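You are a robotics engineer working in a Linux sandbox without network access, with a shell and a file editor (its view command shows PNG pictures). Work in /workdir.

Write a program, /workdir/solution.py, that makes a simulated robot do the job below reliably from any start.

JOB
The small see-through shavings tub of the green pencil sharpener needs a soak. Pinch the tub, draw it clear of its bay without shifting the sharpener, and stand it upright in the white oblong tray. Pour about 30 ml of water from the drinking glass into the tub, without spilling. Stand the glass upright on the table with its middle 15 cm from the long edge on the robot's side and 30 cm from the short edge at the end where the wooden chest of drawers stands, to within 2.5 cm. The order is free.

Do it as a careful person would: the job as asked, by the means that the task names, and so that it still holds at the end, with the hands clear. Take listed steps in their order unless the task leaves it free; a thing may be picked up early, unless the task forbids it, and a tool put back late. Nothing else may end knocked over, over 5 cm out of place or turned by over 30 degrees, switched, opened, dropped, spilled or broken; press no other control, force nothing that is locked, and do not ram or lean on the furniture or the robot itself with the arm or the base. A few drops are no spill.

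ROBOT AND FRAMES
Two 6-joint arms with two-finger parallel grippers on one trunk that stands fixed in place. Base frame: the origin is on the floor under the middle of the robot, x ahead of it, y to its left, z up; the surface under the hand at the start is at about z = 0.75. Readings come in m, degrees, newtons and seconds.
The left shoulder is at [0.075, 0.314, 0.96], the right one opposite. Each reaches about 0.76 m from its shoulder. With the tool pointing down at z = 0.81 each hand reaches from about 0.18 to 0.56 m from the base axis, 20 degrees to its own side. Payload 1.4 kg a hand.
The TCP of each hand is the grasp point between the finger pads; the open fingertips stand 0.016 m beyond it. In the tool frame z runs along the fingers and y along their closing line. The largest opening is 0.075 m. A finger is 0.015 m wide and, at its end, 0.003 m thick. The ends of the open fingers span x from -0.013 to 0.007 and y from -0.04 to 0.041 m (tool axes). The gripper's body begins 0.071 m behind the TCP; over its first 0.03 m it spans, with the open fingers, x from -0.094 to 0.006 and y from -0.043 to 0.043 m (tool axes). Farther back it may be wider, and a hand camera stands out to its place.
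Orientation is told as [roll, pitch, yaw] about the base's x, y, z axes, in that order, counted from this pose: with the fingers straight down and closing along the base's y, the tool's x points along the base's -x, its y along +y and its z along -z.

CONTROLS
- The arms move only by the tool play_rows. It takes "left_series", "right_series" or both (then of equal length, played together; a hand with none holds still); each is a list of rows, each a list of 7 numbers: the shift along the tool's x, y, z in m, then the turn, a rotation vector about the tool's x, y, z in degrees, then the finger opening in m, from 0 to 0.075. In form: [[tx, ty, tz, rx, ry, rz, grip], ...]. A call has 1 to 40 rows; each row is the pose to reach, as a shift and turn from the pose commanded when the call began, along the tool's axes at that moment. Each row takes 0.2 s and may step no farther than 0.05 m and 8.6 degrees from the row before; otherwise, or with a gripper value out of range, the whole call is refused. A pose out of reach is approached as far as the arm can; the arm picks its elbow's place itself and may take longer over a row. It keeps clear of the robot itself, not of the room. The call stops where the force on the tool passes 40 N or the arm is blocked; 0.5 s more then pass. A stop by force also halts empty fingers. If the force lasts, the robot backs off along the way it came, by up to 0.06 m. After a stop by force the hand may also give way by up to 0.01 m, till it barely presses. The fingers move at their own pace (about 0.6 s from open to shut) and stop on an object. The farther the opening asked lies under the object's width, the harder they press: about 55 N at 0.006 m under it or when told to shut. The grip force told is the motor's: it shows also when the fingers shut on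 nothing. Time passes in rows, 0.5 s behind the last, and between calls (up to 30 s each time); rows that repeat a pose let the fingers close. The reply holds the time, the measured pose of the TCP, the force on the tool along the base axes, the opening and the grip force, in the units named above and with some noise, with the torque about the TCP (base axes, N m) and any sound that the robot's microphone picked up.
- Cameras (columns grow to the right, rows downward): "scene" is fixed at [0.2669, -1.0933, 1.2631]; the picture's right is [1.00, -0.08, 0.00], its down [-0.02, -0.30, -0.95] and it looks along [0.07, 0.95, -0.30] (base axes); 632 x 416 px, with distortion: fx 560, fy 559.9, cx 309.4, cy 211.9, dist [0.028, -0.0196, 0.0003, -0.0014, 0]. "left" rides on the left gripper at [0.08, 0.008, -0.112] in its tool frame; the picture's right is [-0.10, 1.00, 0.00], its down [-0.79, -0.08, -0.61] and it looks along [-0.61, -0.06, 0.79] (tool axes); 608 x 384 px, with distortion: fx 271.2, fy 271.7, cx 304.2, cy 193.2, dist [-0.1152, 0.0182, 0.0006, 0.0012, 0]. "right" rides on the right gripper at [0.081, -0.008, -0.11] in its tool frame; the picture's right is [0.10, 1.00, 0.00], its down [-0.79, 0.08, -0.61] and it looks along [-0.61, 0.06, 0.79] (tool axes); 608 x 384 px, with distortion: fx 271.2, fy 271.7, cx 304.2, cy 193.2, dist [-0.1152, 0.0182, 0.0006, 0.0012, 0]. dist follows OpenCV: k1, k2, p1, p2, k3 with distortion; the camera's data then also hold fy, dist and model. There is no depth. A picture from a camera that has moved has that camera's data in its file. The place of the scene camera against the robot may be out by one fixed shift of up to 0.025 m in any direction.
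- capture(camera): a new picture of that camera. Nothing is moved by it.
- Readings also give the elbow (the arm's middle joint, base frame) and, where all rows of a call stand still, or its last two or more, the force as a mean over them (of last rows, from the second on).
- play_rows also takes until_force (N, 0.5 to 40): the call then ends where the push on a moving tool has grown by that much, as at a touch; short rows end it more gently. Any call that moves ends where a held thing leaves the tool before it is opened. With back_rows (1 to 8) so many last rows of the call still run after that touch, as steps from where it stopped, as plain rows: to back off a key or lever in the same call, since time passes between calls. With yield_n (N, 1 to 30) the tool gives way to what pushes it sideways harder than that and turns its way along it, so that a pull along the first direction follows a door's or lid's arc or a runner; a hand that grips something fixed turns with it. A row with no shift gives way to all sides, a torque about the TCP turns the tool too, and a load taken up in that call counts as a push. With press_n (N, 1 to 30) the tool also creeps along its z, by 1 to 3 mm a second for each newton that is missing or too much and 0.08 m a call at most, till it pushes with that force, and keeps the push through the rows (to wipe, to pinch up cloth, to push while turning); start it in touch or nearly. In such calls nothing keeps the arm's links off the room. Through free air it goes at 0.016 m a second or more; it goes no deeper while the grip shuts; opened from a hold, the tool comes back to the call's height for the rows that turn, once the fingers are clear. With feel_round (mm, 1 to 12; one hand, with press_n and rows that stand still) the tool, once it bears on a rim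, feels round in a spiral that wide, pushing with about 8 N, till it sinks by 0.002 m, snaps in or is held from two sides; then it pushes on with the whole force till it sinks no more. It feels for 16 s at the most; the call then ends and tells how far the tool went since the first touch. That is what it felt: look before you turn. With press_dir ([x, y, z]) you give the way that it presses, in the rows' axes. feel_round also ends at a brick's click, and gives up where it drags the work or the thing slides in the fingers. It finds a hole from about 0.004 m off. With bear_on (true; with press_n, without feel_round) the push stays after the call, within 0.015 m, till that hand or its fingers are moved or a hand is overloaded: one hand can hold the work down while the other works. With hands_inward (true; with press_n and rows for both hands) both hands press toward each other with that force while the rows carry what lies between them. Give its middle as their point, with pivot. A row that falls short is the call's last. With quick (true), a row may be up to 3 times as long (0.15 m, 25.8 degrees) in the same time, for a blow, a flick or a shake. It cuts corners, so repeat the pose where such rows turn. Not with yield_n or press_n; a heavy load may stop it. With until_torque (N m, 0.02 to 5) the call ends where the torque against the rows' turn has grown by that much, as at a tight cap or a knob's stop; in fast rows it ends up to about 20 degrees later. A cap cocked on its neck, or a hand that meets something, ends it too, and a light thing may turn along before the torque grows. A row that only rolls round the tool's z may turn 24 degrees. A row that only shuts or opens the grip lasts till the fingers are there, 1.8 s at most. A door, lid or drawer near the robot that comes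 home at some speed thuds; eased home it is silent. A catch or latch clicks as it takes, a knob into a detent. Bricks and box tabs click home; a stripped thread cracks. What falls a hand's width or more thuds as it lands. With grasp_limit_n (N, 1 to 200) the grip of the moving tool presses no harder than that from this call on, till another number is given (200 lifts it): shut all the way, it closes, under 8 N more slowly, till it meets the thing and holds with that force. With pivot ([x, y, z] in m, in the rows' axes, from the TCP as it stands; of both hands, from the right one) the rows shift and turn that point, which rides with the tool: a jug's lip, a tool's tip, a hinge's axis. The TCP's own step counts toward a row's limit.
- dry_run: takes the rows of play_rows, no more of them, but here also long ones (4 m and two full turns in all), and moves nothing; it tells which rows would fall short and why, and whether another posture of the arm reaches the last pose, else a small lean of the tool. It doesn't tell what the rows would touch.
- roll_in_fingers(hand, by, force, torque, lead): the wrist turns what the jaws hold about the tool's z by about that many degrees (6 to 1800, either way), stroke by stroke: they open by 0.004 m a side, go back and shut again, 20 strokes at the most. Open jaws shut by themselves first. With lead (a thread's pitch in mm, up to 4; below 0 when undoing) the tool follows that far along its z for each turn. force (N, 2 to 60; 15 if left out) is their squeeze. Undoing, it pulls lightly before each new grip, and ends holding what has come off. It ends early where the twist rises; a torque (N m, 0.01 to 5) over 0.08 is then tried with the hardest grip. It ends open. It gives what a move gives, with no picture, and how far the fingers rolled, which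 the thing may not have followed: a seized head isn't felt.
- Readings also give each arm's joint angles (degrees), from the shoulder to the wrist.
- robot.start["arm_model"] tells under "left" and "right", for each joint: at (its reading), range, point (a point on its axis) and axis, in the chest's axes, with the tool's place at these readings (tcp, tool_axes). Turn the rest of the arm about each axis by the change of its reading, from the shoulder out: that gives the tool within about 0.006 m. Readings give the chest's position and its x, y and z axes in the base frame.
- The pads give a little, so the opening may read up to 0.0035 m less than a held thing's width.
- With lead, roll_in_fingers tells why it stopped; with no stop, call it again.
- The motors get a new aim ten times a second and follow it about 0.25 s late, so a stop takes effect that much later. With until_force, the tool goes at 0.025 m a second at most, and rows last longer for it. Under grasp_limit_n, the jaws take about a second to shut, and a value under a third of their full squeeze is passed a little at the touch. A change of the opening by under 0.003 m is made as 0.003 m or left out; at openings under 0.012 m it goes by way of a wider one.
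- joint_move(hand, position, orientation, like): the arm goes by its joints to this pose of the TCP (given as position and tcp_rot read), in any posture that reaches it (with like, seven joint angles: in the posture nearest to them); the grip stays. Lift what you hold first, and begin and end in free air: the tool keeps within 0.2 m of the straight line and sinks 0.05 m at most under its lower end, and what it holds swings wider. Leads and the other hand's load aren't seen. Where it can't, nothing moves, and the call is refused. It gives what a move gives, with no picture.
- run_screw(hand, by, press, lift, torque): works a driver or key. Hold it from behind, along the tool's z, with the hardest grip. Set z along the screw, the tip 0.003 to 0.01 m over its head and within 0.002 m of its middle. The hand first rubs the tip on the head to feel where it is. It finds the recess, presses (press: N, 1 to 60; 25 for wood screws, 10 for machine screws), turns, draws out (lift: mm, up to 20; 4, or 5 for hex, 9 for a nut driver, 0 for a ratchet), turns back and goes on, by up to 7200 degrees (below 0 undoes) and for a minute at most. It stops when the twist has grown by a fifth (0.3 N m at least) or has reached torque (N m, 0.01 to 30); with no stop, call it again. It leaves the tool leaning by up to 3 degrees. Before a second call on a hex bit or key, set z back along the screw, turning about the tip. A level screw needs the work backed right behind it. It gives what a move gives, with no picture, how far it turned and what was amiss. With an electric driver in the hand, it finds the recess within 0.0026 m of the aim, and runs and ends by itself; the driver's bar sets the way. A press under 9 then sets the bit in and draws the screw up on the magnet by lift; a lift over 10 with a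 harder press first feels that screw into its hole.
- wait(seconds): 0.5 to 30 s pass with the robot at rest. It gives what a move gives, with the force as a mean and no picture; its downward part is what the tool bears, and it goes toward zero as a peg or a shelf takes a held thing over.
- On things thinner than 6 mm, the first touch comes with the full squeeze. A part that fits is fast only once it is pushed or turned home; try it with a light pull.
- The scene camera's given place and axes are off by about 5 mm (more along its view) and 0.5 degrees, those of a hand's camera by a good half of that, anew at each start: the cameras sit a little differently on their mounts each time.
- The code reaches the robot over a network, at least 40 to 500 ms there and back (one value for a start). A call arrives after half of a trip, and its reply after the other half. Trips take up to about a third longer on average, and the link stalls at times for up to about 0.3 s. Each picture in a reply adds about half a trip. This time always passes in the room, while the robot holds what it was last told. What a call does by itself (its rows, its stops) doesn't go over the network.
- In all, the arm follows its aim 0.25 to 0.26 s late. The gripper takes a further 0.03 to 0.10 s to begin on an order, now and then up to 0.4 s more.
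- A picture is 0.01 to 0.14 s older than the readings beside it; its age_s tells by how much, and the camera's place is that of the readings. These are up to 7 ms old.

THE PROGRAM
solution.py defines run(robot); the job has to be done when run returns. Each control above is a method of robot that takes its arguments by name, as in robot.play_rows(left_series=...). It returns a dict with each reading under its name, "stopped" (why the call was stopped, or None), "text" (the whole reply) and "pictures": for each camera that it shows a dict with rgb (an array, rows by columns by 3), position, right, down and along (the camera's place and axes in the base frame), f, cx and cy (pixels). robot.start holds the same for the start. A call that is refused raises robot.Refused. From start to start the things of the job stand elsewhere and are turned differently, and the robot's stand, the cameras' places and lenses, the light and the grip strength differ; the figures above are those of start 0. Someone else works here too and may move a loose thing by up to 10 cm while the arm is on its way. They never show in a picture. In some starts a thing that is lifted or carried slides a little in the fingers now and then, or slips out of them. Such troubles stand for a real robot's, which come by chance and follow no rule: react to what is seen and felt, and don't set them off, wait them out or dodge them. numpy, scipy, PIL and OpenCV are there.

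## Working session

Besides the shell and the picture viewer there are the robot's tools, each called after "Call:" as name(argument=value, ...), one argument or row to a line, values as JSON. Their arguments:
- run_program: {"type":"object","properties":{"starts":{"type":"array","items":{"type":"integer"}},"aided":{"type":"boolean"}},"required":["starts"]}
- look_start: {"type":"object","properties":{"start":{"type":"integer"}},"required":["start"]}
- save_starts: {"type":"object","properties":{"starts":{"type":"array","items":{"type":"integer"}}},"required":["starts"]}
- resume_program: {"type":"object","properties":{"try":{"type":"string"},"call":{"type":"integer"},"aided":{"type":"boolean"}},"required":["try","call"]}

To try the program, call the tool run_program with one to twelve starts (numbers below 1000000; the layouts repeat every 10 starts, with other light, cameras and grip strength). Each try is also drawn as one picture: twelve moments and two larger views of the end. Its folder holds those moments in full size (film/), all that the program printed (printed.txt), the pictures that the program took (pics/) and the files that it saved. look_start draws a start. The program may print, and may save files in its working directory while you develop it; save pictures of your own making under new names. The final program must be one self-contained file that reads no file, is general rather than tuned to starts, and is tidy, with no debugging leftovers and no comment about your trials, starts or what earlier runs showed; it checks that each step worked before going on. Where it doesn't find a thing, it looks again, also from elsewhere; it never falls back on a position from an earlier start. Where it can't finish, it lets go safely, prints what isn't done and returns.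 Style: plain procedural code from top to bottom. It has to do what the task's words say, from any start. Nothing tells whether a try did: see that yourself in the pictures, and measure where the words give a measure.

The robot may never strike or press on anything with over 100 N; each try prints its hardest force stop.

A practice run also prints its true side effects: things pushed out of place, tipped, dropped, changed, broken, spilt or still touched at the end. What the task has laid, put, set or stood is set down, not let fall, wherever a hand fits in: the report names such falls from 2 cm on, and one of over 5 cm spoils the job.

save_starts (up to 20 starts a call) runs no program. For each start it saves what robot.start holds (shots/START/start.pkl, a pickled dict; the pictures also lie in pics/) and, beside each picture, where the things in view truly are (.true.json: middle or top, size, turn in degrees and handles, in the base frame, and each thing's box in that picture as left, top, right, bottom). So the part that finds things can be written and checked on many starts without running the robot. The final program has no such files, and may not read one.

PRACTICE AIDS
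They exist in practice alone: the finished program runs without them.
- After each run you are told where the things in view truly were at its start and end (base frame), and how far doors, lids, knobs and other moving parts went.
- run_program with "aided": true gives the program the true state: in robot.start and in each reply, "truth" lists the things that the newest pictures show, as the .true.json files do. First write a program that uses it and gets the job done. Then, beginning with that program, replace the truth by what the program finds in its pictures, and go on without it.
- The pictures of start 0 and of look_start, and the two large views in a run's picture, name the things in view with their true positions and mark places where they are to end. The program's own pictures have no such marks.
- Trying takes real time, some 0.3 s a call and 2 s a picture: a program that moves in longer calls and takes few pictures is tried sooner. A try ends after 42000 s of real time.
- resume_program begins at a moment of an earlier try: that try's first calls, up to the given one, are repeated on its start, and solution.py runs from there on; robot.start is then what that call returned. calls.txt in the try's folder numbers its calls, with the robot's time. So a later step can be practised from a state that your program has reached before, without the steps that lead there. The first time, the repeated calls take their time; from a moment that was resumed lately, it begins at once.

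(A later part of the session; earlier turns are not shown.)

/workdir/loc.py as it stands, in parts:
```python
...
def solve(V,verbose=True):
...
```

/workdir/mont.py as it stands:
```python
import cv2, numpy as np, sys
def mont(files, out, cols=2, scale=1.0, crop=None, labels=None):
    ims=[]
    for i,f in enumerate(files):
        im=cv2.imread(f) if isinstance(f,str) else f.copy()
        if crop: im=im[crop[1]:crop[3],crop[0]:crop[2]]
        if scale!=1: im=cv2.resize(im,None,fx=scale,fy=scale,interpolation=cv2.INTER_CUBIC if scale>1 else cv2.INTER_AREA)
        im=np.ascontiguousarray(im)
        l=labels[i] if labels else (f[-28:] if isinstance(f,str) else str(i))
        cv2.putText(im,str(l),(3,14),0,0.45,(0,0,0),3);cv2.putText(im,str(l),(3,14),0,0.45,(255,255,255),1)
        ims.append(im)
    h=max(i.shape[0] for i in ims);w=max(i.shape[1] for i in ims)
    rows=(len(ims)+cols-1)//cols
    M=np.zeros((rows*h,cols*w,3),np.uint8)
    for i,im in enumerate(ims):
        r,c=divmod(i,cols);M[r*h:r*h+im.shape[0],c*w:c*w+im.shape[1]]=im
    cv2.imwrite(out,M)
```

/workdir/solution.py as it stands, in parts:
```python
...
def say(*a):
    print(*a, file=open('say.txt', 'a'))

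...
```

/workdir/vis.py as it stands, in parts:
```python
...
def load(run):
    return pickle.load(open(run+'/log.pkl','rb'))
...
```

```bash
cd /workdir; grep -v -e shavings -e '^move' -e '^left' -e '^chest' runs/006_start0/say.txt | cut -c1-200; python3 -c "
from mont import *
import glob,cv2
f=sorted(glob.glob('runs/006_start0/pics/*right.png'))[-3:]
ims=[cv2.imread(x)[0:260,260:600] for x in f]+[cv2.resize(cv2.imread(sorted(glob.glob('runs/006_start0/pics/*scene.png'))[-1])[200:330,260:430],None,fx=2,fy=2)]
mont(ims,'v/a.png',2,1.7)
"
```

```text
    {'name': 'brush water glass', 'centre': [0.389, -0.059, 0.839], 'yaw': 9.0, 'tilt': 48, 'foot_top_z': [0.777, 0.902]}
t: 68.1
right_position: [0.3829, -0.061, 0.8858]
right_tcp_rot: [-51.0, -21.3, 43.5]
right_contact_force: [1.1, 5.0, -2.7]
right_moment: [0.02, 0.01, -0.02]
right_grip_width: 0.0046
right_finger_force: 55.2
right_joint angles: [54.8, 34.8, 0.0, 93.3, 44.8, 143.8, 18.0]
right_elbow: [0.158, -0.161, 1.1768]
right joints allow a turn about the tool's z of: [100.0, -140.0]
    {'name': 'brush water glass', 'centre': [0.387, -0.062, 0.836], 'yaw': 10.0, 'tilt': 50, 'foot_top_z': [0.773, 0.899]}
    {'name': 'brush water glass', 'centre': [0.374, -0.049, 0.853], 'yaw': 5.0, 'tilt': 6, 'foot_top_z': [0.806, 0.9]}
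```

View /workdir/v/a.png

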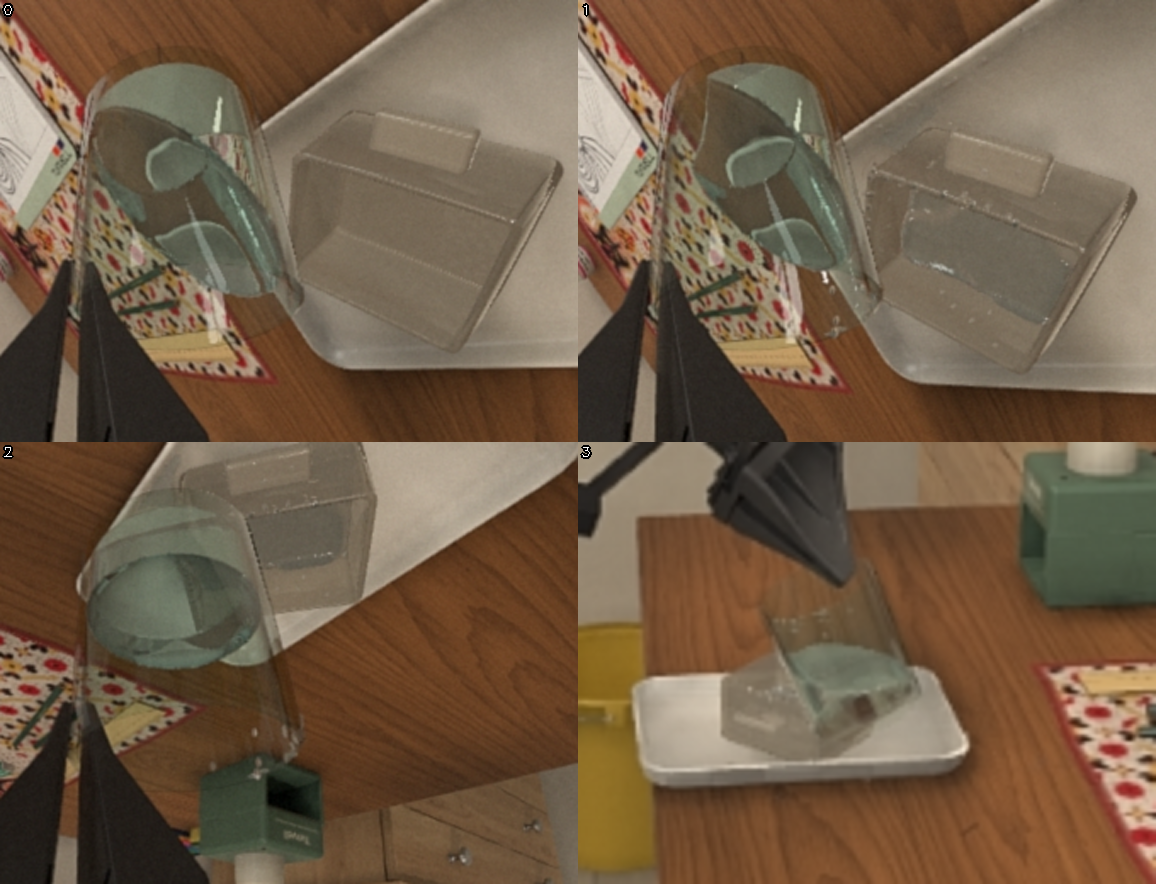

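```bash
cd /workdir
mkdir -p src dev
cat > src/a_head.py <<'E'
"""Stands the shavings tub in the tray, pours 30 ml of water into it and stands the glass at its place.

The arms' readings are some degrees off, so every picture of a hand camera is first located against the
pattern of the table top. That also calibrates the arms. Things are then found by fitting their outlines.
Poses are 4 x 4 matrices in the base frame; lengths are in m, angles in degrees and volumes in ml.
"""
import cv2
import numpy as np
from scipy.optimize import brentq
from scipy.spatial.transform import Rotation

# The job
POUR_ML = 30.0
FROM_LONG_EDGE, FROM_SHORT_EDGE = 0.15, 0.30
TABLE_Z = 0.75

# The robot
SIDE = {"left": 1, "right": -1}
WRIST = np.array([-0.044, 0.0, -0.1662])  # where the last two axes cross, in the tool frame
UPPER_ARM, FOREARM, FOREARM_CRANK, WRIST_LINK = 0.264, 0.2522, 13.76, 0.074
BEAM = np.array([[-0.07, -0.43, 0.80], [0.165, 0.43, 0.865]])  # the beam that carries the arms
OPEN = 0.075
UP = np.array([0.0, 0.0, 1.0])
FINGERS_DOWN = np.diag([-1.0, 1.0, -1.0, 1.0])

# Pictures are redrawn as those of this pinhole camera, and the table top on a grid of 1 mm
FOCAL, CENTRE, PICTURE = 272.0, np.array([390.0, 250.0]), (780, 500)
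PINHOLE = np.array([[FOCAL, 0, CENTRE[0]], [0, FOCAL, CENTRE[1]], [0, 0, 1]])
CELL, GRID_ORIGIN, GRID_SHAPE = 0.001, np.array([0.03, -0.72]), (850, 1400)


class Trouble(Exception):
    """A step did not work out."""


# ---------------------------------------------------------------- geometry

def unit(v):
    return v / (np.linalg.norm(v, axis=-1, keepdims=True) + 1e-12)


def pose(shift=(0, 0, 0), turn=(0, 0, 0)):
    """The pose, or stack of poses, with this position and rotation vector."""
    shift, turn = np.broadcast_arrays(np.asarray(shift, float), np.asarray(turn, float))
    out = np.zeros(shift.shape[:-1] + (4, 4))
    out[..., :3, :3] = Rotation.from_rotvec(np.radians(turn)).as_matrix()
    out[..., :3, 3] = shift
    out[..., 3, 3] = 1
    return out


def standing(x, y, yaw=0.0, z=TABLE_Z):
    return pose((x, y, z), (0, 0, yaw))


def inv(frame):
    return np.linalg.inv(frame)


def apply(frame, points):
    return np.asarray(points, float) @ frame[:3, :3].T + frame[:3, 3]


def difference(a, b):
    """The shift and the turn, along the outer axes, that lead from pose b to pose a."""
    turn = Rotation.from_matrix(a[:3, :3] @ b[:3, :3].T).as_rotvec(degrees=True)
    return np.concatenate([a[:3, 3] - b[:3, 3], turn])


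def nudged(frame, change):
    """The pose after such a shift and turn."""
    out = pose(turn=change[..., 3:6]) @ frame
    out[..., :3, 3] = frame[:3, 3] + change[..., :3]
    return out


def heading(v):
    return np.degrees(np.arctan2(v[1], v[0]))


def tilt_of(frame):
    return np.degrees(np.arccos(np.clip(frame[2, 2], -1, 1)))


def box_corners(low, high):
    return np.array([(x, y, z) for x in (low[0], high[0]) for y in (low[1], high[1]) for z in (low[2], high[2])])


# ---------------------------------------------------------------- the arms

def arm_base(hand):
    return np.array([0.06, 0.3 * SIDE[hand], 0.96])


def arm_posture(hand, tool):
    """A point on each joint's axis, the axes, and how many degrees the joints have to spare."""
    wrist = apply(tool, WRIST)
    out = unit((wrist - arm_base(hand)) * (1, 1, 0))
    across = np.array([-out[1], out[0], 0.0])
    sideways = tool[:3, 2] @ across
    link = unit(tool[:3, 2] - sideways * across)
    swing_axis = (link @ out) * UP - link[2] * out
    shoulder = arm_base(hand) + 0.02 * out
    knuckle = wrist - WRIST_LINK * link
    span = np.linalg.norm(knuckle - shoulder)
    bend = np.arccos(np.clip((span ** 2 - UPPER_ARM ** 2 - FOREARM ** 2) / (2 * UPPER_ARM * FOREARM), -1, 1))
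    lean = (np.arctan2((knuckle - shoulder) @ out, knuckle[2] - shoulder[2])
            - np.arctan2(FOREARM * np.sin(bend), UPPER_ARM + FOREARM * np.cos(bend)))
    elbow = shoulder + UPPER_ARM * (np.sin(lean) * out + np.cos(lean) * UP)
    nod = np.degrees(np.arctan2(-link[2], link @ out) - lean - bend) - FOREARM_CRANK + 90
    swing = np.degrees(np.arcsin(sideways))
    roll = np.degrees(np.arctan2(tool[:3, 1] @ swing_axis, -tool[:3, 0] @ swing_axis))
    spare = min(np.degrees(bend) - 12, 150 - np.degrees(bend), 88 - abs(nod), 80 - abs(swing), 118 - abs(roll))
    return (np.array([arm_base(hand), shoulder, elbow, knuckle, wrist, wrist]),
            np.array([UP, across, across, across, swing_axis, tool[:3, 2]]), spare)


def joint_effects(hand, tool, weight_at):
    """The tool's shift and turn for a degree of each joint, and the joints' torques from 1 N of weight."""
    points, axes, _ = arm_posture(hand, tool)
    effects = np.vstack([np.radians(np.cross(axes, tool[:3, 3] - points)).T, axes.T])
    return effects, -np.cross(axes, weight_at - points)[:, 2]


def error_modes(hand, tool):
    """The ways in which the true hand may differ from its reading, each at its likely size."""
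    effects, torques = joint_effects(hand, tool, apply(tool, (-0.04, 0, -0.12)))
    mount = np.kron(np.diag([0.004, 0.4]), tool[:3, :3])
    modes = np.hstack([effects * (1.0, 0.7, 0.9, 2.5, 1.8, 2.0), effects * torques * 2.0, mount, np.eye(6, 3) * 0.006])
    return np.hstack([modes * (hand == "left"), modes * (hand == "right")])


def read_pose(reply, hand):
    turn = Rotation.from_euler("xyz", reply[hand + "_tcp_rot"], degrees=True).as_rotvec(degrees=True)
    return pose(reply[hand + "_position"], turn) @ FINGERS_DOWN


def reading_error(world, hand, tool):
    return error_modes(hand, tool) @ world["calibration"]


def tool_pose(world, hand):
    """Where the tool truly is."""
    read = read_pose(world["reply"], hand)
    return nudged(read, reading_error(world, hand, read))


def sweep(hand, start, end, count):
    """Poses from start (left out) to end, swinging round the arm's base. What is upright stays so."""
    base = arm_base(hand)
    ends = [pose(-base) @ tool @ pose(WRIST) for tool in (start, end)]
    first, last = (heading(wrist[:3, 3]) for wrist in ends)
    a, b = pose(turn=(0, 0, -first)) @ ends[0], pose(turn=(0, 0, -last)) @ ends[1]
    part = np.arange(1, count + 1)[:, None] / count
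    return list(pose(base, (first + part * (last - first)) * UP) @ nudged(a, part * difference(b, a)) @ pose(-WRIST))


def play(world, hand, commands, **options):
    """Plays these commanded poses, one a row. Tells whether all of them were carried out."""
    for first in range(0, len(commands), 40):
        part = commands[first:first + 40]
        back = inv(world["command"][hand])
        rows = [difference(back @ command, np.eye(4)).tolist() + [world["opening"][hand]] for command in part]
        reply = world["reply"] = world["robot"].play_rows(**{hand + "_series": rows}, **options)
        world["command"][hand] = part[-1]
        if reply["stopped"] or "out of reach" in reply["text"]:
            world["command"][hand] = read_pose(reply, hand)
            return False
    return True


def command_for(world, hand, tool):
    """What to command so that the tool truly comes to this pose."""
    return nudged(tool, world["trim"][hand] - reading_error(world, hand, tool))


def move(world, hand, *tools, pace=1.0):
    """Moves the tool through these true poses."""
    commands = [world["command"][hand]]
    for tool in tools:
        goal = command_for(world, hand, tool)
        probe = [commands[-1]] + sweep(hand, commands[-1], goal, 6)
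        steps = np.array([difference(b, a) for a, b in zip(probe, probe[1:])])
        longest = np.linalg.norm(steps.reshape(-1, 2, 3), axis=2) / (0.035, 7.0)
        commands += sweep(hand, commands[-1], goal, int(6 * longest.max() / pace) + 1)
    return play(world, hand, commands[1:] + commands[-1:])

E
cat > src/b_locate.py <<'E'

# ---------------------------------------------------------------- pictures, and where they were taken from

def project(camera, points):
    local = (points - camera[:3, 3]) @ camera[:3, :3]
    return local[..., :2] / np.maximum(local[..., 2:], 1e-3) * FOCAL + CENTRE


def on_table(camera, pixels):
    rays = np.column_stack([(pixels - CENTRE) / FOCAL, np.ones(len(pixels))]) @ camera[:3, :3].T
    return camera[:3, 3] + rays * (TABLE_Z - camera[2, 3]) / rays[:, 2:]


def blur(image, sigma):
    return cv2.GaussianBlur(image, (0, 0), sigma)


def blank_out(mask, camera, corners, margin):
    """Clears the part of the mask that a convex body covers."""
    a, b = np.triu_indices(len(corners))
    points = np.linspace(corners[a], corners[b], 40).reshape(-1, 3)
    points = points[apply(inv(camera), points)[:, 2] > 0.01]
    if len(points):
        hull = cv2.convexHull(project(camera, points).astype(np.int32))
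        cv2.fillConvexPoly(mask, hull, 0)
        cv2.polylines(mask, [hull], True, 0, 2 * margin)


def gripper_parts(opening):
    """The two fingers and the body, as convex sets of points in the tool frame."""
    finger = np.array([(0.010, 0, 0.022), (0.010, 0.004, 0.022), (-0.012, 0, 0.020), (0.008, 0.024, -0.055),
                       (0.008, 0, -0.055), (-0.09, 0, -0.06), (-0.09, 0.024, -0.07)]) + (0, opening / 2, 0)
    return [finger, finger * (1, -1, 1), box_corners((-0.09, -0.065, -0.13), (0.008, 0.065, -0.055))]


def make_view(picture, reply, hand):
    lens = np.array([[picture["f"], 0, picture["cx"]], [0, picture.get("fy", picture["f"]), picture["cy"]], [0, 0, 1]])
    distortion = np.array(picture.get("dist", np.zeros(5)), float)
    u, v = cv2.initUndistortRectifyMap(lens, distortion, None, PINHOLE, PICTURE, cv2.CV_32FC1)
    raw = np.asarray(picture["rgb"])
    rgb = cv2.remap(raw, u, v, cv2.INTER_CUBIC, borderMode=cv2.BORDER_REPLICATE)
    axes = Rotation.from_matrix(np.column_stack([picture["right"], picture["down"], picture["along"]]))
    read = read_pose(reply, hand)
    mount = inv(read) @ pose(picture["position"], axes.as_rotvec(degrees=True))
    clear = ((u > 2) & (v > 2) & (u < raw.shape[1] - 3) & (v < raw.shape[0] - 3)).astype(np.uint8)
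    for part in gripper_parts(reply[hand + "_grip_width"]):
        blank_out(clear, mount, part, 8)
    return {"hand": hand, "read": read, "mount": mount, "error": np.zeros(6), "camera": read @ mount,
            "colour": np.log(rgb.astype(np.float32) + 8), "clear": clear}


def from_above(view, image, z=TABLE_Z):
    """The image redrawn on the grid (rows along x, columns along y), as if it all lay at height z."""
    camera = view["camera"]
    to_ray = np.column_stack([(0, CELL, 0), (CELL, 0, 0), np.append(GRID_ORIGIN, z) - camera[:3, 3]])
    warp = PINHOLE @ camera[:3, :3].T @ to_ray
    rows, columns = np.ogrid[:GRID_SHAPE[0], :GRID_SHAPE[1]]
    top = cv2.warpPerspective(image, warp, GRID_SHAPE[::-1], flags=cv2.INTER_LINEAR | cv2.WARP_INVERSE_MAP)
    top[warp[2, 0] * columns < -warp[2, 1] * rows - warp[2, 2]] = 0
    return top


def grid_points(cells, z=TABLE_Z):
    return np.column_stack([GRID_ORIGIN + CELL * cells, np.full(len(cells), z)])


def table_pattern(view):
    """The fine pattern of the table top from above, and how sharply the view shows each cell."""
    x, y, z = view["camera"][:3, 3] - np.append(GRID_ORIGIN, TABLE_Z)
    rows, columns = np.ogrid[:GRID_SHAPE[0], :GRID_SHAPE[1]]
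    sharpness = (FOCAL * CELL * z / ((rows * CELL - x) ** 2 + z * z + (columns * CELL - y) ** 2)).astype(np.float32)
    clear = view["clear"].copy()
    blank_out(clear, view["camera"], box_corners(*BEAM), 4)
    seen = (from_above(view, clear) * (sharpness > 0.27)).astype(np.float32)
    light = from_above(view, blur(view["colour"] @ np.float32([0.5, 0.35, 0.15]), 0.6))
    pattern = (blur(light, 1) - blur(light * seen, 4) / (blur(seen, 4) + 1e-6)) * seen
    pattern /= np.sqrt(cv2.blur(pattern * pattern, (15, 15)) + 0.012 ** 2)
    seen = cv2.erode(seen, np.ones((5, 5)))
    return pattern * seen, seen * np.minimum(sharpness, 1)


def match_patches(first, second, reach, half, stride):
    """Patches of one table pattern, where they lie in another, and in which direction that is sure."""
    shared = cv2.erode((first[1] * second[1] > 0).astype(np.uint8), np.ones((2 * half + 1, 2 * half + 1)))
    edge = half + reach
    found = []
    for i, j in edge + stride * np.argwhere(shared[edge:-edge:stride, edge:-edge:stride]):
        likeness = cv2.matchTemplate(second[0][i - edge:i + edge + 1, j - edge:j + edge + 1],
                                     first[0][i - half:i + half + 1, j - half:j + half + 1], cv2.TM_CCOEFF_NORMED)
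        _, best, _, (x, y) = cv2.minMaxLoc(likeness)
        if best < 0.42 or min(x, y) < 1 or max(x, y) >= 2 * reach:
            continue
        near = likeness[y - 1:y + 2, x - 1:x + 2]
        skew = (near[0, 2] + near[2, 0] - near[0, 0] - near[2, 2]) / 4
        peak = np.array([[2 * best - near[0, 1] - near[2, 1], skew], [skew, 2 * best - near[1, 0] - near[1, 2]]])
        if np.linalg.det(peak) > 1e-5:
            fine = np.linalg.solve(2 * peak, [near[2, 1] - near[0, 1], near[1, 2] - near[1, 0]]).clip(-1, 1)
            sure = np.linalg.cholesky(peak / np.trace(peak))
            found.append([i, j, *(fine + (i + y - reach, j + x - reach)), *sure.ravel()])
    found = np.reshape(found, (-1, 8))
    return grid_points(found[:, :2]), grid_points(found[:, 2:4]), found[:, 4:].reshape(-1, 2, 2)


def mismatch(camera_a, camera_b, pixels_a, pixels_b, sure):
    """How far apart two cameras put the same spots of the table, per metre of their height."""
    gap = on_table(camera_a, pixels_a) - on_table(camera_b, pixels_b)
    return np.einsum("ni,nij->nj", gap[:, :2], sure) * 2 / (camera_a[2, 3] + camera_b[2, 3] - 2 * TABLE_Z)


def error_covariance(views):
    modes = np.vstack([error_modes(view["hand"], view["read"]) for view in views])
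    return modes, modes @ modes.T + np.diag(np.tile([0.001] * 3 + [0.25] * 3, len(views)) ** 2)


def set_error(view, error):
    view["error"] = error
    view["camera"] = nudged(view["read"], error) @ view["mount"]


def adjust(views, links, expected, covariance, tolerances):
    """Shifts and turns the views till the linked spots agree. Links to a view not listed hold it still."""
    steps = np.diag([1e-5] * 3 + [1e-3] * 3)
    place = {id(view): 6 * k + np.arange(6) for k, view in enumerate(views)}
    prior = np.linalg.inv(covariance)
    for tolerance in tolerances:
        errors = np.concatenate([view["error"] for view in views])
        stiffness, pull, agreeing = prior.copy(), prior @ (errors - expected), 0
        varied = {id(view): nudged(view["read"], view["error"] + steps) @ view["mount"] for view in views}
        for a, b, *spots in links:
            gap = mismatch(a["camera"], b["camera"], *spots)
            slopes = [mismatch(camera, b["camera"], *spots) for camera in varied[id(a)]]
            slopes += [mismatch(a["camera"], camera, *spots) for camera in varied.get(id(b), [])]
            slopes = (np.stack(slopes, -1) - gap[..., None]) / np.resize(steps.diagonal(), len(slopes))
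            size = np.linalg.norm(gap, axis=1) / tolerance
            weight = 1 / ((1 + size ** 2) * max(tolerance, 0.002)) ** 2
            index = np.concatenate([place[id(view)] for view in (a, b) if id(view) in place])
            stiffness[np.ix_(index, index)] += np.einsum("n,nki,nkj->ij", weight, slopes, slopes)
            pull[index] += np.einsum("n,nki,nk->i", weight, slopes, gap)
            agreeing += np.sum(size < 1.5)
        for view, error in zip(views, (errors - np.linalg.solve(stiffness, pull)).reshape(-1, 6)):
            set_error(view, error)
    return agreeing


def link(a, b, pattern_a, pattern_b, *search):
    here, there, sure = match_patches(pattern_a, pattern_b, *search)
    return a, b, project(a["camera"], here), project(b["camera"], there), sure


def calibrate(world):
    """Estimates the arms' errors from all the views that have been located."""
    modes, covariance = error_covariance(world["located"])
    errors = np.concatenate([view["error"] for view in world["located"]])
    world["calibration"] = modes.T @ np.linalg.solve(covariance, errors)


def map_table(world, views):
    """Locates the views against each other and merges them into one pattern of the table top."""
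    _, covariance = error_covariance(views)
    for reach, half, stride in ((45, 32, 40), (30, 28, 40), (15, 24, 40), (6, 24, 32), (4, 24, 32)):
        patterns = [table_pattern(view) for view in views]
        links = [link(views[i], views[j], patterns[i], patterns[j], reach, half, stride)
                 for i in range(len(views)) for j in range(i)]
        agreeing = adjust(views, links, 0, covariance, np.geomspace(reach * 0.002, 0.0015, 12))
    if agreeing < max(150, 0.5 * sum(len(entry[2]) for entry in links)):
        raise Trouble("the pictures of the table top do not fit together")
    patterns = [table_pattern(view) for view in views]
    weight = sum(sharpness ** 2 for _, sharpness in patterns)
    world["pattern"] = sum(pattern * sharpness ** 2 for pattern, sharpness in patterns) / (weight + 1e-6), weight
    world["located"] = [{key: view[key] for key in ("hand", "read", "error")} for view in views]
    calibrate(world)
    note("map", agreeing, sum(len(entry[2]) for entry in links))  #DEV


def locate(world, view):
    """Finds where a new view was taken from, by the calibration and the pattern of the table top."""
    expected = reading_error(world, view["hand"], view["read"])
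    overhead = {"camera": pose((0.4, 0, TABLE_Z + 0.3)) @ FINGERS_DOWN}
    covariance = np.diag([0.002] * 3 + [0.5] * 3) ** 2
    set_error(view, expected)
    for reach in (14, 4):
        spots = link(view, overhead, table_pattern(view), world["pattern"], reach, 18, 18)
        agreeing = adjust([view], [spots], expected, covariance, np.geomspace(reach * 0.002, 0.002, 8))
    note("locate", view["hand"], agreeing, len(spots[2]), (view["error"] - expected) * MM)  #DEV
    if agreeing < max(15, 0.5 * len(spots[2])):
        set_error(view, expected)
    else:
        world["located"].append({key: view[key] for key in ("hand", "read", "error")})
        calibrate(world)


def take_picture(world, hand):
    return make_view(world["robot"].capture(camera=hand)["pictures"][hand], world["reply"], hand)


def look(world, hand):
    view = take_picture(world, hand)
    locate(world, view)
    return view


def hand_pose(x, y, z, yaw=0.0, pitch=0.0):
    """The tool with its fingers down, then pitched away from its camera, which faces the yaw."""
    return pose((x, y, z), (0, 0, yaw)) @ pose(turn=(0, -pitch, 0)) @ FINGERS_DOWN


def park(world, hand):
    return move(world, hand, hand_pose(0.27, 0.37 * SIDE[hand], 0.97, 10 * SIDE[hand], 10))


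def survey(world):
    """Looks the table over with both hands."""
    views = []
    for hand in SIDE:
        park(world, hand)
    for hand, side in SIDE.items():
        for x, y, z, yaw, pitch in ((0.39, 0.27, 0.95, 85, 0), (0.27, 0.22, 0.96, 0, 5), (0.40, 0.34, 0.95, -80, 0),
                                    (0.38, 0.08, 0.94, -100, 0), (0.30, 0.10, 0.96, -20, 15)):
            move(world, hand, hand_pose(x, y * side, z, yaw * side, pitch))
            views.append(take_picture(world, hand))
        park(world, hand)
    map_table(world, views)
    return views


def new_world(robot):
    return {"robot": robot, "reply": robot.start, "calibration": np.zeros(42),
            "command": {hand: read_pose(robot.start, hand) for hand in SIDE},
            "trim": {hand: np.zeros(6) for hand in SIDE}, "opening": {hand: OPEN for hand in SIDE}}

E
cat > dev/rec.py <<'E'


# ---- development wrapper
import pickle as _pickle, time as _time, traceback as _tb
MM = np.array([1000, 1000, 1000, 1, 1, 1])
np.set_printoptions(suppress=True, precision=3, linewidth=200)
_LOG = []
_OUT = [None]
_KEEP = {}
def note(*a):
    if _OUT[0]:
        print(f'[{len(_LOG) - 1}]', *[round(float(x), 4) if isinstance(x, (float, np.floating)) else x for x in a], file=_OUT[0], flush=True)
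def keep(name, value):
    _KEEP.setdefault(name, []).append((len(_LOG) - 1, value))
def truth(name):
    for _, _, r in _LOG[::-1]:
        for x in r.get('truth') or []:
            if x['name'] == name:
                return x
class _Rec:
    def __init__(self, robot):
        self._r = robot; self.start = robot.start; _LOG.append(('start', {}, robot.start))
    def __getattr__(self, name):
        f = getattr(self._r, name)
        if name == 'Refused':
            return f
        def call(**kw):
            r = f(**kw); _LOG.append((name, kw, r))
            odd = [l for l in r['text'].split('\n') if not l.startswith(('t:', 'left_', 'right_', 'chest', 'left joints', 'right joints', 'taken'))]
            if odd or r['stopped']:
                note('!!', r['stopped'], odd)
            return r
        return call
_inner = globals().get('probe') or globals().get('run')
def run(robot):
    _OUT[0] = open('say.txt', 'w')
    try:
        _inner(_Rec(robot))
    finally:
        note('cpu', _time.process_time())
        _pickle.dump(_LOG, open('log.pkl', 'wb')); _pickle.dump(_KEEP, open('keep.pkl', 'wb'))
E
cat > build.sh <<'E'
#!/bin/bash
cd /workdir
cat src/*.py dev/rec.py > sol.py
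if [ "$1" == final ]; then cat src/*.py | grep -v '#DEV' > solution.py
else cat src/*.py $1 dev/rec.py > solution.py; fi
python3 -m py_compile solution.py
E
chmod +x build.sh
cat > dev/p6.py <<'E'

def probe(robot):
    world = new_world(robot)
    survey(world)
    tub = truth('shavings tub'); gl = truth('brush water glass')
    for hand, t, z in (('left', tub, 0.90), ('right', gl, 0.90)):
        c = np.array(t['centre']); az = heading(c - arm_base(hand)); far = np.linalg.norm((c - arm_base(hand))[:2]) > 0.33
        for dy, back, zz, pitch in (((0, 0.04, z, 10), (0, 0.05, z - 0.04, 25), (-60 * SIDE[hand], 0.05, z - 0.03, 20)) if far else ((-80 * SIDE[hand], 0.04, z, 10), (-80 * SIDE[hand], 0.05, z - 0.04, 25), (-60 * SIDE[hand], 0.05, z - 0.03, 20))):
            yaw = az + dy
            p = apply(standing(c[0], c[1], yaw), (-back, 0, 0))
            T = hand_pose(max(p[0], 0.25), p[1], zz, yaw, pitch)
            note('spare', arm_posture(hand, T)[2], move(world, hand, T), difference(tool_pose(world, hand), T) * MM)
            look(world, hand)
        move(world, hand, pose((0, 0, 0.07)) @ T)
        park(world, hand)
E
./build.sh dev/p6.py; python3 -c "
from sol import *
import pickle
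d=pickle.load(open('shots/0/start.pkl','rb'))
for h in SIDE:
    P,A,s=arm_posture(h,read_pose(d,h)); print(P[2],d[h+'_elbow'],s,d[h+'_joint angles'])
for x, y, z, yaw, pitch in ((0.27,.37,.97,10,10),(0.39, 0.27, 0.95, 85, 0), (0.27, 0.22, 0.96, 0, 5), (0.40, 0.34, 0.95, -80, 0),(0.38, 0.08, 0.94, -100, 0), (0.30, 0.10, 0.96, -20, 15)): print(arm_posture('left',hand_pose(x,y,z,yaw,pitch))[2])
"; df -h /workdir | tail -1
```

```text
[0.089 0.327 1.223] [0.09, 0.3271, 1.223] 2.316348635556267 [-42.7, 4.4, 0.0, 89.6, 85.8, 90.5, -42.4]
[ 0.14  -0.218  1.207] [0.1391, -0.219, 1.2071] 3.8956376431620043 [45.8, 20.8, 0.0, 75.0, 84.0, 89.7, 45.6]
22.839746807152665
17.701231684925062
20.971232594270248
16.87503692998817
13.083172342935256
30.31122639924243
/dev/vda        252G  1.9G   80G   3% /
```

Call:
run_program(
  starts=[0,1,2,4,7,9,15,16],
  aided=true,
)

```text
start 0: the program ran to its end; ended at 89 s after 40 calls; force stops 0; side effects: none; picture: runs/007_start0/film.png
truly, at the start (base frame, m): shavings tub middle [0.46, 0.256, 0.77], turned -5.0 degrees; palette top [0.366, 0.006, 0.754], turned 1.0 degrees; brush water glass middle [0.456, -0.266, 0.793], turned -18.0 degrees; front table edge top [0.4, -0.3, 0.75], turned -90.0 degrees; palette tray middle [0.366, 0.006, 0.758], turned 1.0 degrees
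truly, at the end (base frame, m): shavings tub middle [0.46, 0.256, 0.77], turned -5.0 degrees; palette top [0.366, 0.006, 0.754], turned 1.0 degrees; brush water glass middle [0.456, -0.266, 0.793], turned -18.0 degrees; front table edge top [0.4, -0.3, 0.75], turned -90.0 degrees; electric pencil sharpener middle [0.62, 0.25, 0.816], turned -90.0 degrees; palette tray middle [0.366, 0.006, 0.758], turned 1.0 degrees
truly, parts that move: wire clip turns from 0 (shut) to 48 (open) degrees: 0.3 at the start, 0.3 to 0.3 on the way, 0.3 at the end

start 1: the program ran to its end; ended at 82 s after 40 calls; force stops 0; side effects: none; picture: runs/007_start1/film.png
truly, at the start (base frame, m): shavings tub middle [0.512, 0.259, 0.77], turned 44.0 degrees; palette top [0.452, -0.111, 0.754], turned -34.0 degrees; brush water glass middle [0.491, -0.364, 0.793], turned -54.0 degrees; front table edge top [0.45, -0.35, 0.75], turned -90.0 degrees; palette tray middle [0.452, -0.111, 0.758], turned -34.0 degrees
truly, at the end (base frame, m): shavings tub middle [0.512, 0.259, 0.77], turned 44.0 degrees; palette top [0.452, -0.111, 0.754], turned -34.0 degrees; brush water glass middle [0.491, -0.364, 0.793], turned -54.0 degrees; front table edge top [0.45, -0.35, 0.75], turned -90.0 degrees; palette tray middle [0.452, -0.111, 0.758], turned -34.0 degrees
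truly, parts that move: wire clip turns from 0 (shut) to 48 (open) degrees: 0.3 at the start, 0.3 to 0.3 on the way, 0.3 at the end

start 2: the program ran to its end; ended at 90 s after 40 calls; force stops 0; side effects: none; picture: runs/007_start2/film.png
truly, at the start (base frame, m): shavings tub middle [0.339, 0.271, 0.77], turned -41.0 degrees; palette top [0.28, 0.03, 0.754], turned -90.0 degrees; brush water glass middle [0.199, -0.134, 0.793], turned 42.0 degrees; front table edge top [0.25, -0.25, 0.75], turned -90.0 degrees; electric pencil sharpener middle [0.47, 0.3, 0.816], turned -90.0 degrees; marker middle [0.523, -0.221, 0.759], turned -82.0 degrees; palette tray middle [0.28, 0.03, 0.758], turned -90.0 degrees; drawing middle [0.55, -0.25, 0.754], its own corners [[0.445, -0.101, 0.754], [0.445, -0.398, 0.754], [0.655, -0.399, 0.754], [0.655, -0.102, 0.754]], 100% lying open; electric pencil sharpener cord middle [0.551, 0.355, 0.791]; clipboard middle [0.553, -0.249, 0.756], turned -90.0 degrees; wire clip middle [0.554, -0.398, 0.757], turned to 0.3 degrees (shut 0.0, open 48.0); flowered tablecloth middle [0.591, -0.245, 0.75], its own corners [[0.388, 0.157, 0.751], [0.388, -0.642, 0.751], [0.798, -0.644, 0.751], [0.798, 0.155, 0.751]], 100% lying open; marker cap middle [0.492, -0.532, 0.757], turned -141.0 degrees; 2B drawing pencil middle [0.516, 0.066, 0.754], turned -105.0 degrees; electric pencil sharpener plug middle [0.599, 0.38, 0.771], turned -90.0 degrees; HB drawing pencil middle [0.514, 0.039, 0.754], turned -103.0 degrees
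truly, at the end (base frame, m): shavings tub middle [0.304, 0.335, 0.77], turned -42.0 degrees; palette top [0.28, 0.03, 0.754], turned -90.0 degrees; brush water glass middle [0.199, -0.134, 0.793], turned 42.0 degrees; front table edge top [0.25, -0.25, 0.75], turned -90.0 degrees; electric pencil sharpener middle [0.47, 0.3, 0.816], turned -90.0 degrees; electric pencil sharpener cord middle [0.551, 0.355, 0.791]; marker cap middle [0.492, -0.532, 0.757], turned -141.0 degrees; marker middle [0.523, -0.221, 0.759], turned -82.0 degrees; wire clip middle [0.554, -0.398, 0.757], turned to 0.3 degrees (shut 0.0, open 48.0); drawing middle [0.55, -0.25, 0.754], its own corners [[0.445, -0.101, 0.754], [0.445, -0.398, 0.754], [0.655, -0.399, 0.754], [0.655, -0.102, 0.754]], 100% lying open; clipboard middle [0.553, -0.249, 0.756], turned -90.0 degrees; electric pencil sharpener plug middle [0.599, 0.38, 0.771], turned -90.0 degrees; palette tray middle [0.28, 0.03, 0.758], turned -90.0 degrees; flowered tablecloth middle [0.591, -0.245, 0.75], its own corners [[0.388, 0.157, 0.751], [0.388, -0.642, 0.751], [0.798, -0.644, 0.751], [0.798, 0.155, 0.751]], 100% lying open; felt pen cap middle [0.421, -0.698, 0.76], turned 89.0 degrees; felt pen cap middle [0.44, -0.701, 0.76], turned 91.0 degrees
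truly, parts that move: wire clip turns from 0 (shut) to 48 (open) degrees: 0.3 at the start, 0.3 to 0.3 on the way, 0.3 at the end

start 4: the program ran to its end; ended at 69 s after 40 calls; force stops 0; side effects: none; picture: runs/007_start4/film.png
truly, at the start (base frame, m): shavings tub middle [0.524, 0.264, 0.77], turned 170.0 degrees; palette top [0.416, -0.072, 0.754], turned 57.0 degrees; brush water glass middle [0.471, -0.346, 0.793], turned -86.0 degrees; front table edge top [0.45, -0.35, 0.75], turned -90.0 degrees; palette tray middle [0.416, -0.072, 0.758], turned 57.0 degrees
truly, at the end (base frame, m): shavings tub middle [0.524, 0.264, 0.77], turned 170.0 degrees; palette top [0.416, -0.072, 0.754], turned 57.0 degrees; brush water glass middle [0.471, -0.346, 0.793], turned -86.0 degrees; front table edge top [0.45, -0.35, 0.75], turned -90.0 degrees; palette tray middle [0.416, -0.072, 0.758], turned 57.0 degrees
truly, parts that move: wire clip turns from 0 (shut) to 48 (open) degrees: 0.3 at the start, 0.3 to 0.3 on the way, 0.3 at the end

start 7: the program ran to its end; ended at 81 s after 40 calls; force stops 0; side effects: none; picture: runs/007_start7/film.png
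truly, at the start (base frame, m): shavings tub middle [0.515, 0.395, 0.77], turned -108.0 degrees; palette top [0.33, -0.026, 0.754], turned -54.0 degrees; brush water glass middle [0.276, -0.24, 0.793], turned -68.0 degrees; front table edge top [0.35, -0.3, 0.75], turned -90.0 degrees; marker middle [0.623, -0.271, 0.759], turned -82.0 degrees; drawing middle [0.65, -0.3, 0.754], its own corners [[0.545, -0.151, 0.754], [0.545, -0.448, 0.754], [0.755, -0.449, 0.754], [0.755, -0.152, 0.754]], 100% lying open; clipboard middle [0.653, -0.299, 0.756], turned -90.0 degrees; palette tray middle [0.33, -0.026, 0.758], turned -54.0 degrees; flowered tablecloth middle [0.691, -0.295, 0.75], its own corners [[0.488, 0.107, 0.751], [0.488, -0.692, 0.751], [0.898, -0.694, 0.751], [0.898, 0.105, 0.751]], 100% lying open; marker cap middle [0.592, -0.582, 0.757], turned -141.0 degrees; HB drawing pencil middle [0.614, -0.011, 0.754], turned -103.0 degrees; 2B drawing pencil middle [0.616, 0.016, 0.754], turned -105.0 degrees
truly, at the end (base frame, m): shavings tub middle [0.515, 0.395, 0.77], turned -108.0 degrees; palette top [0.33, -0.026, 0.754], turned -54.0 degrees; brush water glass middle [0.276, -0.24, 0.793], turned -68.0 degrees; front table edge top [0.35, -0.3, 0.75], turned -90.0 degrees; electric pencil sharpener middle [0.57, 0.25, 0.816], turned -90.0 degrees; palette tray middle [0.33, -0.026, 0.758], turned -54.0 degrees; electric pencil sharpener cord middle [0.651, 0.305, 0.791]; marker middle [0.623, -0.271, 0.759], turned -82.0 degrees; drawing middle [0.65, -0.3, 0.754], its own corners [[0.545, -0.151, 0.754], [0.545, -0.448, 0.754], [0.755, -0.449, 0.754], [0.755, -0.152, 0.754]], 100% lying open; clipboard middle [0.653, -0.299, 0.756], turned -90.0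 degrees; wire clip middle [0.654, -0.448, 0.757], turned to 0.3 degrees (shut 0.0, open 48.0)
truly, parts that move: wire clip turns from 0 (shut) to 48 (open) degrees: 0.3 at the start, 0.3 to 0.3 on the way, 0.3 at the end

start 9: the program ran to its end; ended at 74 s after 40 calls; force stops 0; side effects: none; picture: runs/007_start9/film.png
truly, at the start (base frame, m): shavings tub middle [0.368, 0.125, 0.77], turned 4.0 degrees; palette top [0.207, -0.161, 0.754], turned 1.0 degrees; brush water glass middle [0.295, -0.316, 0.793], turned -139.0 degrees; front table edge top [0.25, -0.35, 0.75], turned -90.0 degrees; palette tray middle [0.207, -0.161, 0.758], turned 1.0 degrees; electric pencil sharpener middle [0.47, 0.2, 0.816], turned -90.0 degrees; electric pencil sharpener cord middle [0.551, 0.255, 0.791]; HB drawing pencil middle [0.514, -0.061, 0.754], turned -103.0 degrees; 2B drawing pencil middle [0.516, -0.035, 0.754], turned -105.0 degrees; marker middle [0.523, -0.321, 0.759], turned -82.0 degrees; ruler middle [0.57, 0.018, 0.753], turned 1.0 degrees; electric pencil sharpener plug middle [0.599, 0.28, 0.771], turned -90.0 degrees; drawing middle [0.55, -0.35, 0.754], its own corners [[0.445, -0.202, 0.754], [0.445, -0.499, 0.754], [0.655, -0.499, 0.754], [0.655, -0.202, 0.754]], 100% lying open; clipboard middle [0.553, -0.35, 0.756], turned -90.0 degrees; flowered tablecloth middle [0.591, -0.345, 0.75], its own corners [[0.388, 0.057, 0.751], [0.388, -0.742, 0.751], [0.798, -0.745, 0.751], [0.798, 0.055, 0.751]], 100% lying open
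truly, at the end (base frame, m): shavings tub middle [0.368, 0.125, 0.77], turned 4.0 degrees; palette top [0.207, -0.161, 0.754], turned 1.0 degrees; brush water glass middle [0.295, -0.316, 0.793], turned -139.0 degrees; front table edge top [0.25, -0.35, 0.75], turned -90.0 degrees; electric pencil sharpener middle [0.47, 0.2, 0.816], turned -90.0 degrees; palette tray middle [0.207, -0.161, 0.758], turned 1.0 degrees; marker middle [0.523, -0.321, 0.759], turned -82.0 degrees; electric pencil sharpener cord middle [0.551, 0.255, 0.791]; drawing middle [0.55, -0.35, 0.754], its own corners [[0.445, -0.202, 0.754], [0.445, -0.499, 0.754], [0.655, -0.499, 0.754], [0.655, -0.202, 0.754]], 100% lying open; clipboard middle [0.553, -0.35, 0.756], turned -90.0 degrees; wire clip middle [0.554, -0.498, 0.757], turned to 0.3 degrees (shut 0.0, open 48.0); flowered tablecloth middle [0.591, -0.345, 0.75], its own corners [[0.388, 0.057, 0.751], [0.388, -0.742, 0.751], [0.798, -0.745, 0.751], [0.798, 0.055, 0.751]], 100% lying open; marker cap middle [0.492, -0.632, 0.757], turned -141.0 degrees; HB drawing pencil middle [0.514, -0.061, 0.754], turned -103.0 degrees; sponge middle [0.68, 0.34, 0.766]
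truly, parts that move: wire clip turns from 0 (shut) to 48 (open) degrees: 0.3 at the start, 0.3 to 0.3 on the way, 0.3 at the end

start 15: the program ran to its end; ended at 75 s after 40 calls; force stops 0; side effects: none; picture: runs/007_start15/film.png
truly, at the start (base frame, m): shavings tub middle [0.388, 0.326, 0.77], turned -108.0 degrees; palette top [0.275, 0.076, 0.754], turned 172.0 degrees; brush water glass middle [0.374, -0.233, 0.793], turned 3.0 degrees; front table edge top [0.3, -0.25, 0.75], turned -90.0 degrees; palette tray middle [0.275, 0.076, 0.758], turned 172.0 degrees; electric pencil sharpener middle [0.52, 0.3, 0.816], turned -90.0 degrees; electric pencil sharpener cord middle [0.601, 0.355, 0.791]; HB drawing pencil middle [0.564, 0.039, 0.754], turned -103.0 degrees; 2B drawing pencil middle [0.566, 0.066, 0.754], turned -105.0 degrees; electric pencil sharpener plug middle [0.649, 0.38, 0.771], turned -90.0 degrees; ruler middle [0.62, 0.118, 0.753], turned 1.0 degrees; marker middle [0.573, -0.221, 0.759], turned -82.0 degrees
truly, at the end (base frame, m): shavings tub middle [0.388, 0.326, 0.77], turned -108.0 degrees; palette top [0.275, 0.076, 0.754], turned 172.0 degrees; brush water glass middle [0.374, -0.233, 0.793], turned 3.0 degrees; front table edge top [0.3, -0.25, 0.75], turned -90.0 degrees; electric pencil sharpener middle [0.52, 0.3, 0.816], turned -90.0 degrees; palette tray middle [0.275, 0.076, 0.758], turned 172.0 degrees; electric pencil sharpener cord middle [0.601, 0.355, 0.791]; marker middle [0.573, -0.221, 0.759], turned -82.0 degrees; wire clip middle [0.604, -0.398, 0.757], turned to 0.3 degrees (shut 0.0, open 48.0); drawing middle [0.6, -0.25, 0.754], its own corners [[0.495, -0.101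, 0.754], [0.495, -0.398, 0.754], [0.705, -0.399, 0.754], [0.705, -0.102, 0.754]], 100% lying open; clipboard middle [0.603, -0.249, 0.756], turned -90.0 degrees; electric pencil sharpener plug middle [0.649, 0.38, 0.771], turned -90.0 degrees; felt pen cap middle [0.471, -0.698, 0.76], turned 89.0 degrees; felt pen cap middle [0.49, -0.701, 0.76], turned 91.0 degrees
truly, parts that move: wire clip turns from 0 (shut) to 48 (open) degrees: 0.3 at the start, 0.3 to 0.3 on the way, 0.3 at the end

start 16: the program ran to its end; ended at 78 s after 40 calls; force stops 0; side effects: none; picture: runs/007_start16/film.png
truly, at the start (base frame, m): shavings tub middle [0.477, 0.238, 0.77], turned -129.0 degrees; palette top [0.406, -0.127, 0.754], turned -79.0 degrees; brush water glass middle [0.43, -0.313, 0.793], turned 32.0 degrees; front table edge top [0.4, -0.4, 0.75], turned -90.0 degrees; palette tray middle [0.406, -0.127, 0.758], turned -79.0 degrees
truly, at the end (base frame, m): shavings tub middle [0.477, 0.238, 0.77], turned -129.0 degrees; palette top [0.406, -0.127, 0.754], turned -79.0 degrees; brush water glass middle [0.43, -0.313, 0.793], turned 32.0 degrees; front table edge top [0.4, -0.4, 0.75], turned -90.0 degrees; palette tray middle [0.406, -0.127, 0.758], turned -79.0 degrees; electric pencil sharpener middle [0.62, 0.15, 0.816], turned -90.0 degrees
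truly, parts that move: wire clip turns from 0 (shut) to 48 (open) degrees: 0.3 at the start, 0.3 to 0.3 on the way, 0.3 at the end
```

```bash
cd /workdir; for d in runs/007_*; do echo $d; grep -e map -e '!!' -e cpu -e locate $d/say.txt | cut -c1-150; done
```

```text
runs/007_start0
[24] map 431 508
[26] locate left 115 152 [-0.558 -0.176 -0.78   0.323 -0.017  0.245]
[28] locate left 99 114 [-0.635  0.588  0.112  0.082  0.136  0.141]
[30] locate left 107 122 [-0.269  0.09   0.689  0.042 -0.075 -0.049]
[34] locate right 242 265 [-0.577 -0.625  1.759  0.205  0.504 -0.08 ]
[36] locate right 157 190 [-2.576 -0.235  1.109  0.084  0.217 -0.105]
[38] locate right 173 192 [ 0.461 -0.154 -0.467  0.003  0.28   0.137]
[40] cpu 7.7468
runs/007_start1
[24] map 551 591
[26] locate left 195 208 [ 0.447  1.623  1.427 -0.163  0.248 -0.001]
[28] locate left 141 151 [ 0.302  1.57   0.874 -0.016  0.23   0.043]
[30] locate left 182 191 [-0.443 -1.219 -0.095 -0.112 -0.112 -0.025]
[34] locate right 187 197 [ 0.266 -0.528 -0.6    0.26   0.603 -0.128]
[36] locate right 118 141 [ 0.806 -0.234 -0.87   0.336  0.434 -0.123]
[38] locate right 134 162 [ 0.688  1.821 -0.959  0.063  0.398  0.037]
[40] cpu 8.1684
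runs/007_start15
[24] map 750 864
[26] locate left 178 181 [-0.677  1.546  0.339 -0.164 -0.13   0.198]
[28] locate left 134 145 [ 0.312 -1.97   0.627 -0.135 -0.172 -0.122]
[30] locate left 161 168 [-0.459  0.802  0.519 -0.194 -0.034  0.151]
[34] locate right 199 240 [ 0.8   -2.196 -0.165  0.055  0.039 -0.181]
[36] locate right 97 158 [ 0.83   0.002 -0.457 -0.049  0.153 -0.01 ]
[38] locate right 158 183 [-0.149 -1.288 -0.746  0.214  0.103 -0.141]
[40] cpu 8.4589
runs/007_start16
[24] map 563 628
[26] locate left 168 192 [ 0.521  1.021  1.312 -0.052  0.213  0.045]
[28] locate left 118 132 [ 0.386  1.088  0.735 -0.071  0.242  0.111]
[30] locate left 184 205 [-0.168 -1.277 -0.2   -0.09   0.031 -0.188]
[34] locate right 190 219 [ 0.254 -0.058  0.012  0.145  0.289 -0.072]
[36] locate right 103 131 [ 0.41   0.627 -1.095 -0.022 -0.044 -0.106]
[38] locate right 134 156 [ 1.068  0.809 -0.592 -0.191  0.475  0.091]
[40] cpu 8.4492
runs/007_start2
[24] map 614 753
[26] locate left 113 131 [-0.811  1.654  0.669 -0.01  -0.214  0.183]
[28] locate left 73 79 [-0.023 -0.322  0.045 -0.048 -0.26  -0.065]
[30] locate left 118 128 [-0.082  1.018  0.172  0.004 -0.082  0.14 ]
[34] locate right 122 132 [ 0.805 -1.495 -0.54  -0.509 -0.216 -0.179]
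[36] locate right 71 84 [ 0.407  0.8   -0.605 -0.228 -0.225  0.124]
[38] locate right 119 130 [ 0.296 -0.298 -0.323 -0.088 -0.012  0.023]
[40] cpu 7.2412
runs/007_start4
[24] map 460 511
[26] locate left 190 208 [-0.058  1.624  1.835 -0.343  0.008 -0.044]
[28] locate left 150 157 [ 0.001  1.542  1.333 -0.162  0.086 -0.024]
[30] locate left 176 192 [-0.135 -1.753  0.081  0.002 -0.166 -0.074]
[34] locate right 235 258 [-0.266 -2.091  1.732  0.375  0.297  0.032]
[36] locate right 154 168 [ 0.224 -0.955  0.083  0.157  0.056  0.058]
[38] locate right 134 150 [0.422 0.208 0.623 0.158 0.138 0.13 ]
[40] cpu 8.1746
runs/007_start7
[24] map 560 654
[26] locate left 109 131 [-0.725  0.604  1.222 -0.401 -0.064  0.157]
[28] locate left 58 74 [ 0.687 -0.119  0.182 -0.124  0.105  0.092]
[30] locate left 129 134 [ 0.069 -1.679  0.716 -0.197  0.03  -0.07 ]
[34] locate right 154 176 [ 0.45  -0.811 -1.13  -0.004 -0.073 -0.031]
[36] locate right 106 114 [ 0.839  1.581  0.029 -0.012  0.009  0.271]
[38] locate right 110 127 [ 0.219 -0.906  0.459  0.121  0.202  0.035]
[40] cpu 8.0593
runs/007_start9
[24] map 696 799
[26] locate left 224 258 [0.733 0.942 0.69  0.078 0.097 0.129]
[28] locate left 142 159 [ 1.13   0.583 -0.364  0.246  0.022 -0.017]
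[30] locate left 112 128 [-0.741 -0.219 -0.267  0.026 -0.257 -0.126]
[34] locate right 209 220 [ 0.146 -0.968  0.073  0.413  0.277 -0.131]
[36] locate right 97 144 [ 1.57   0.605 -0.301  0.424  0.326  0.197]
[38] locate right 118 144 [-0.101 -0.61   0.683  0.291  0.425 -0.095]
[40] cpu 8.311
```

```bash
cd /workdir
cat > dev/ds.py <<'E'
import sys, os, pickle, glob
sys.path.insert(0,'/workdir')
from sol import *
from mont import mont
def log(run): return pickle.load(open(run+'/log.pkl','rb'))
def load(run, fresh=False, nsurvey=10):
    f='/tmp/ds_'+os.path.basename(run)+'.pkl'
    if os.path.exists(f) and not fresh: return pickle.load(open(f,'rb'))
    V=[];T={}
    for k,(name,kw,r) in enumerate(log(run)):
        if 'left_position' in r: last=r
        T={**T,**{t['name']:t for t in r.get('truth',[])}}
        if name=='capture' and kw['camera']!='scene':
            v=make_view(r['pictures'][kw['camera']],last,kw['camera']); v['truth']=T; v['call']=k; V.append(v)
    w={'calibration':np.zeros(42)}; map_table(w,V[:nsurvey])
    for v in V[nsurvey:]: locate(w,v)
    pickle.dump((w,V),open(f,'wb')); return w,V
def bgr(v): return (np.exp(v['colour'])-8).clip(0,255).astype(np.uint8)[...,::-1].copy()
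R7=sorted(glob.glob('/workdir/runs/007_*'))
E
cat > dev/t1.py <<'E'
from ds import *
ims=[]
for run in R7:
    w,V=load(run,True)
    if run[-2:] in ('t1','t2','t9'):
        for k in (0,5):
            v=V[k]; c=v['colour']; red=blur(c[...,0]-c[...,2],1)
            ims+=[bgr(v)]
ims2=[]
for run in R7:
    w,V=load(run)
    if run[-2:] in ('t1','t2','t9'): ims2+=[bgr(V[14])]
mont([ims[0],ims[1],ims2[0],ims[2],ims[3],ims2[1],ims[4],ims[5],ims2[2]],'/workdir/v/a.png',3,0.66,crop=(30,40,750,460))
E
python3 dev/t1.py
```

```text
(no output)
```

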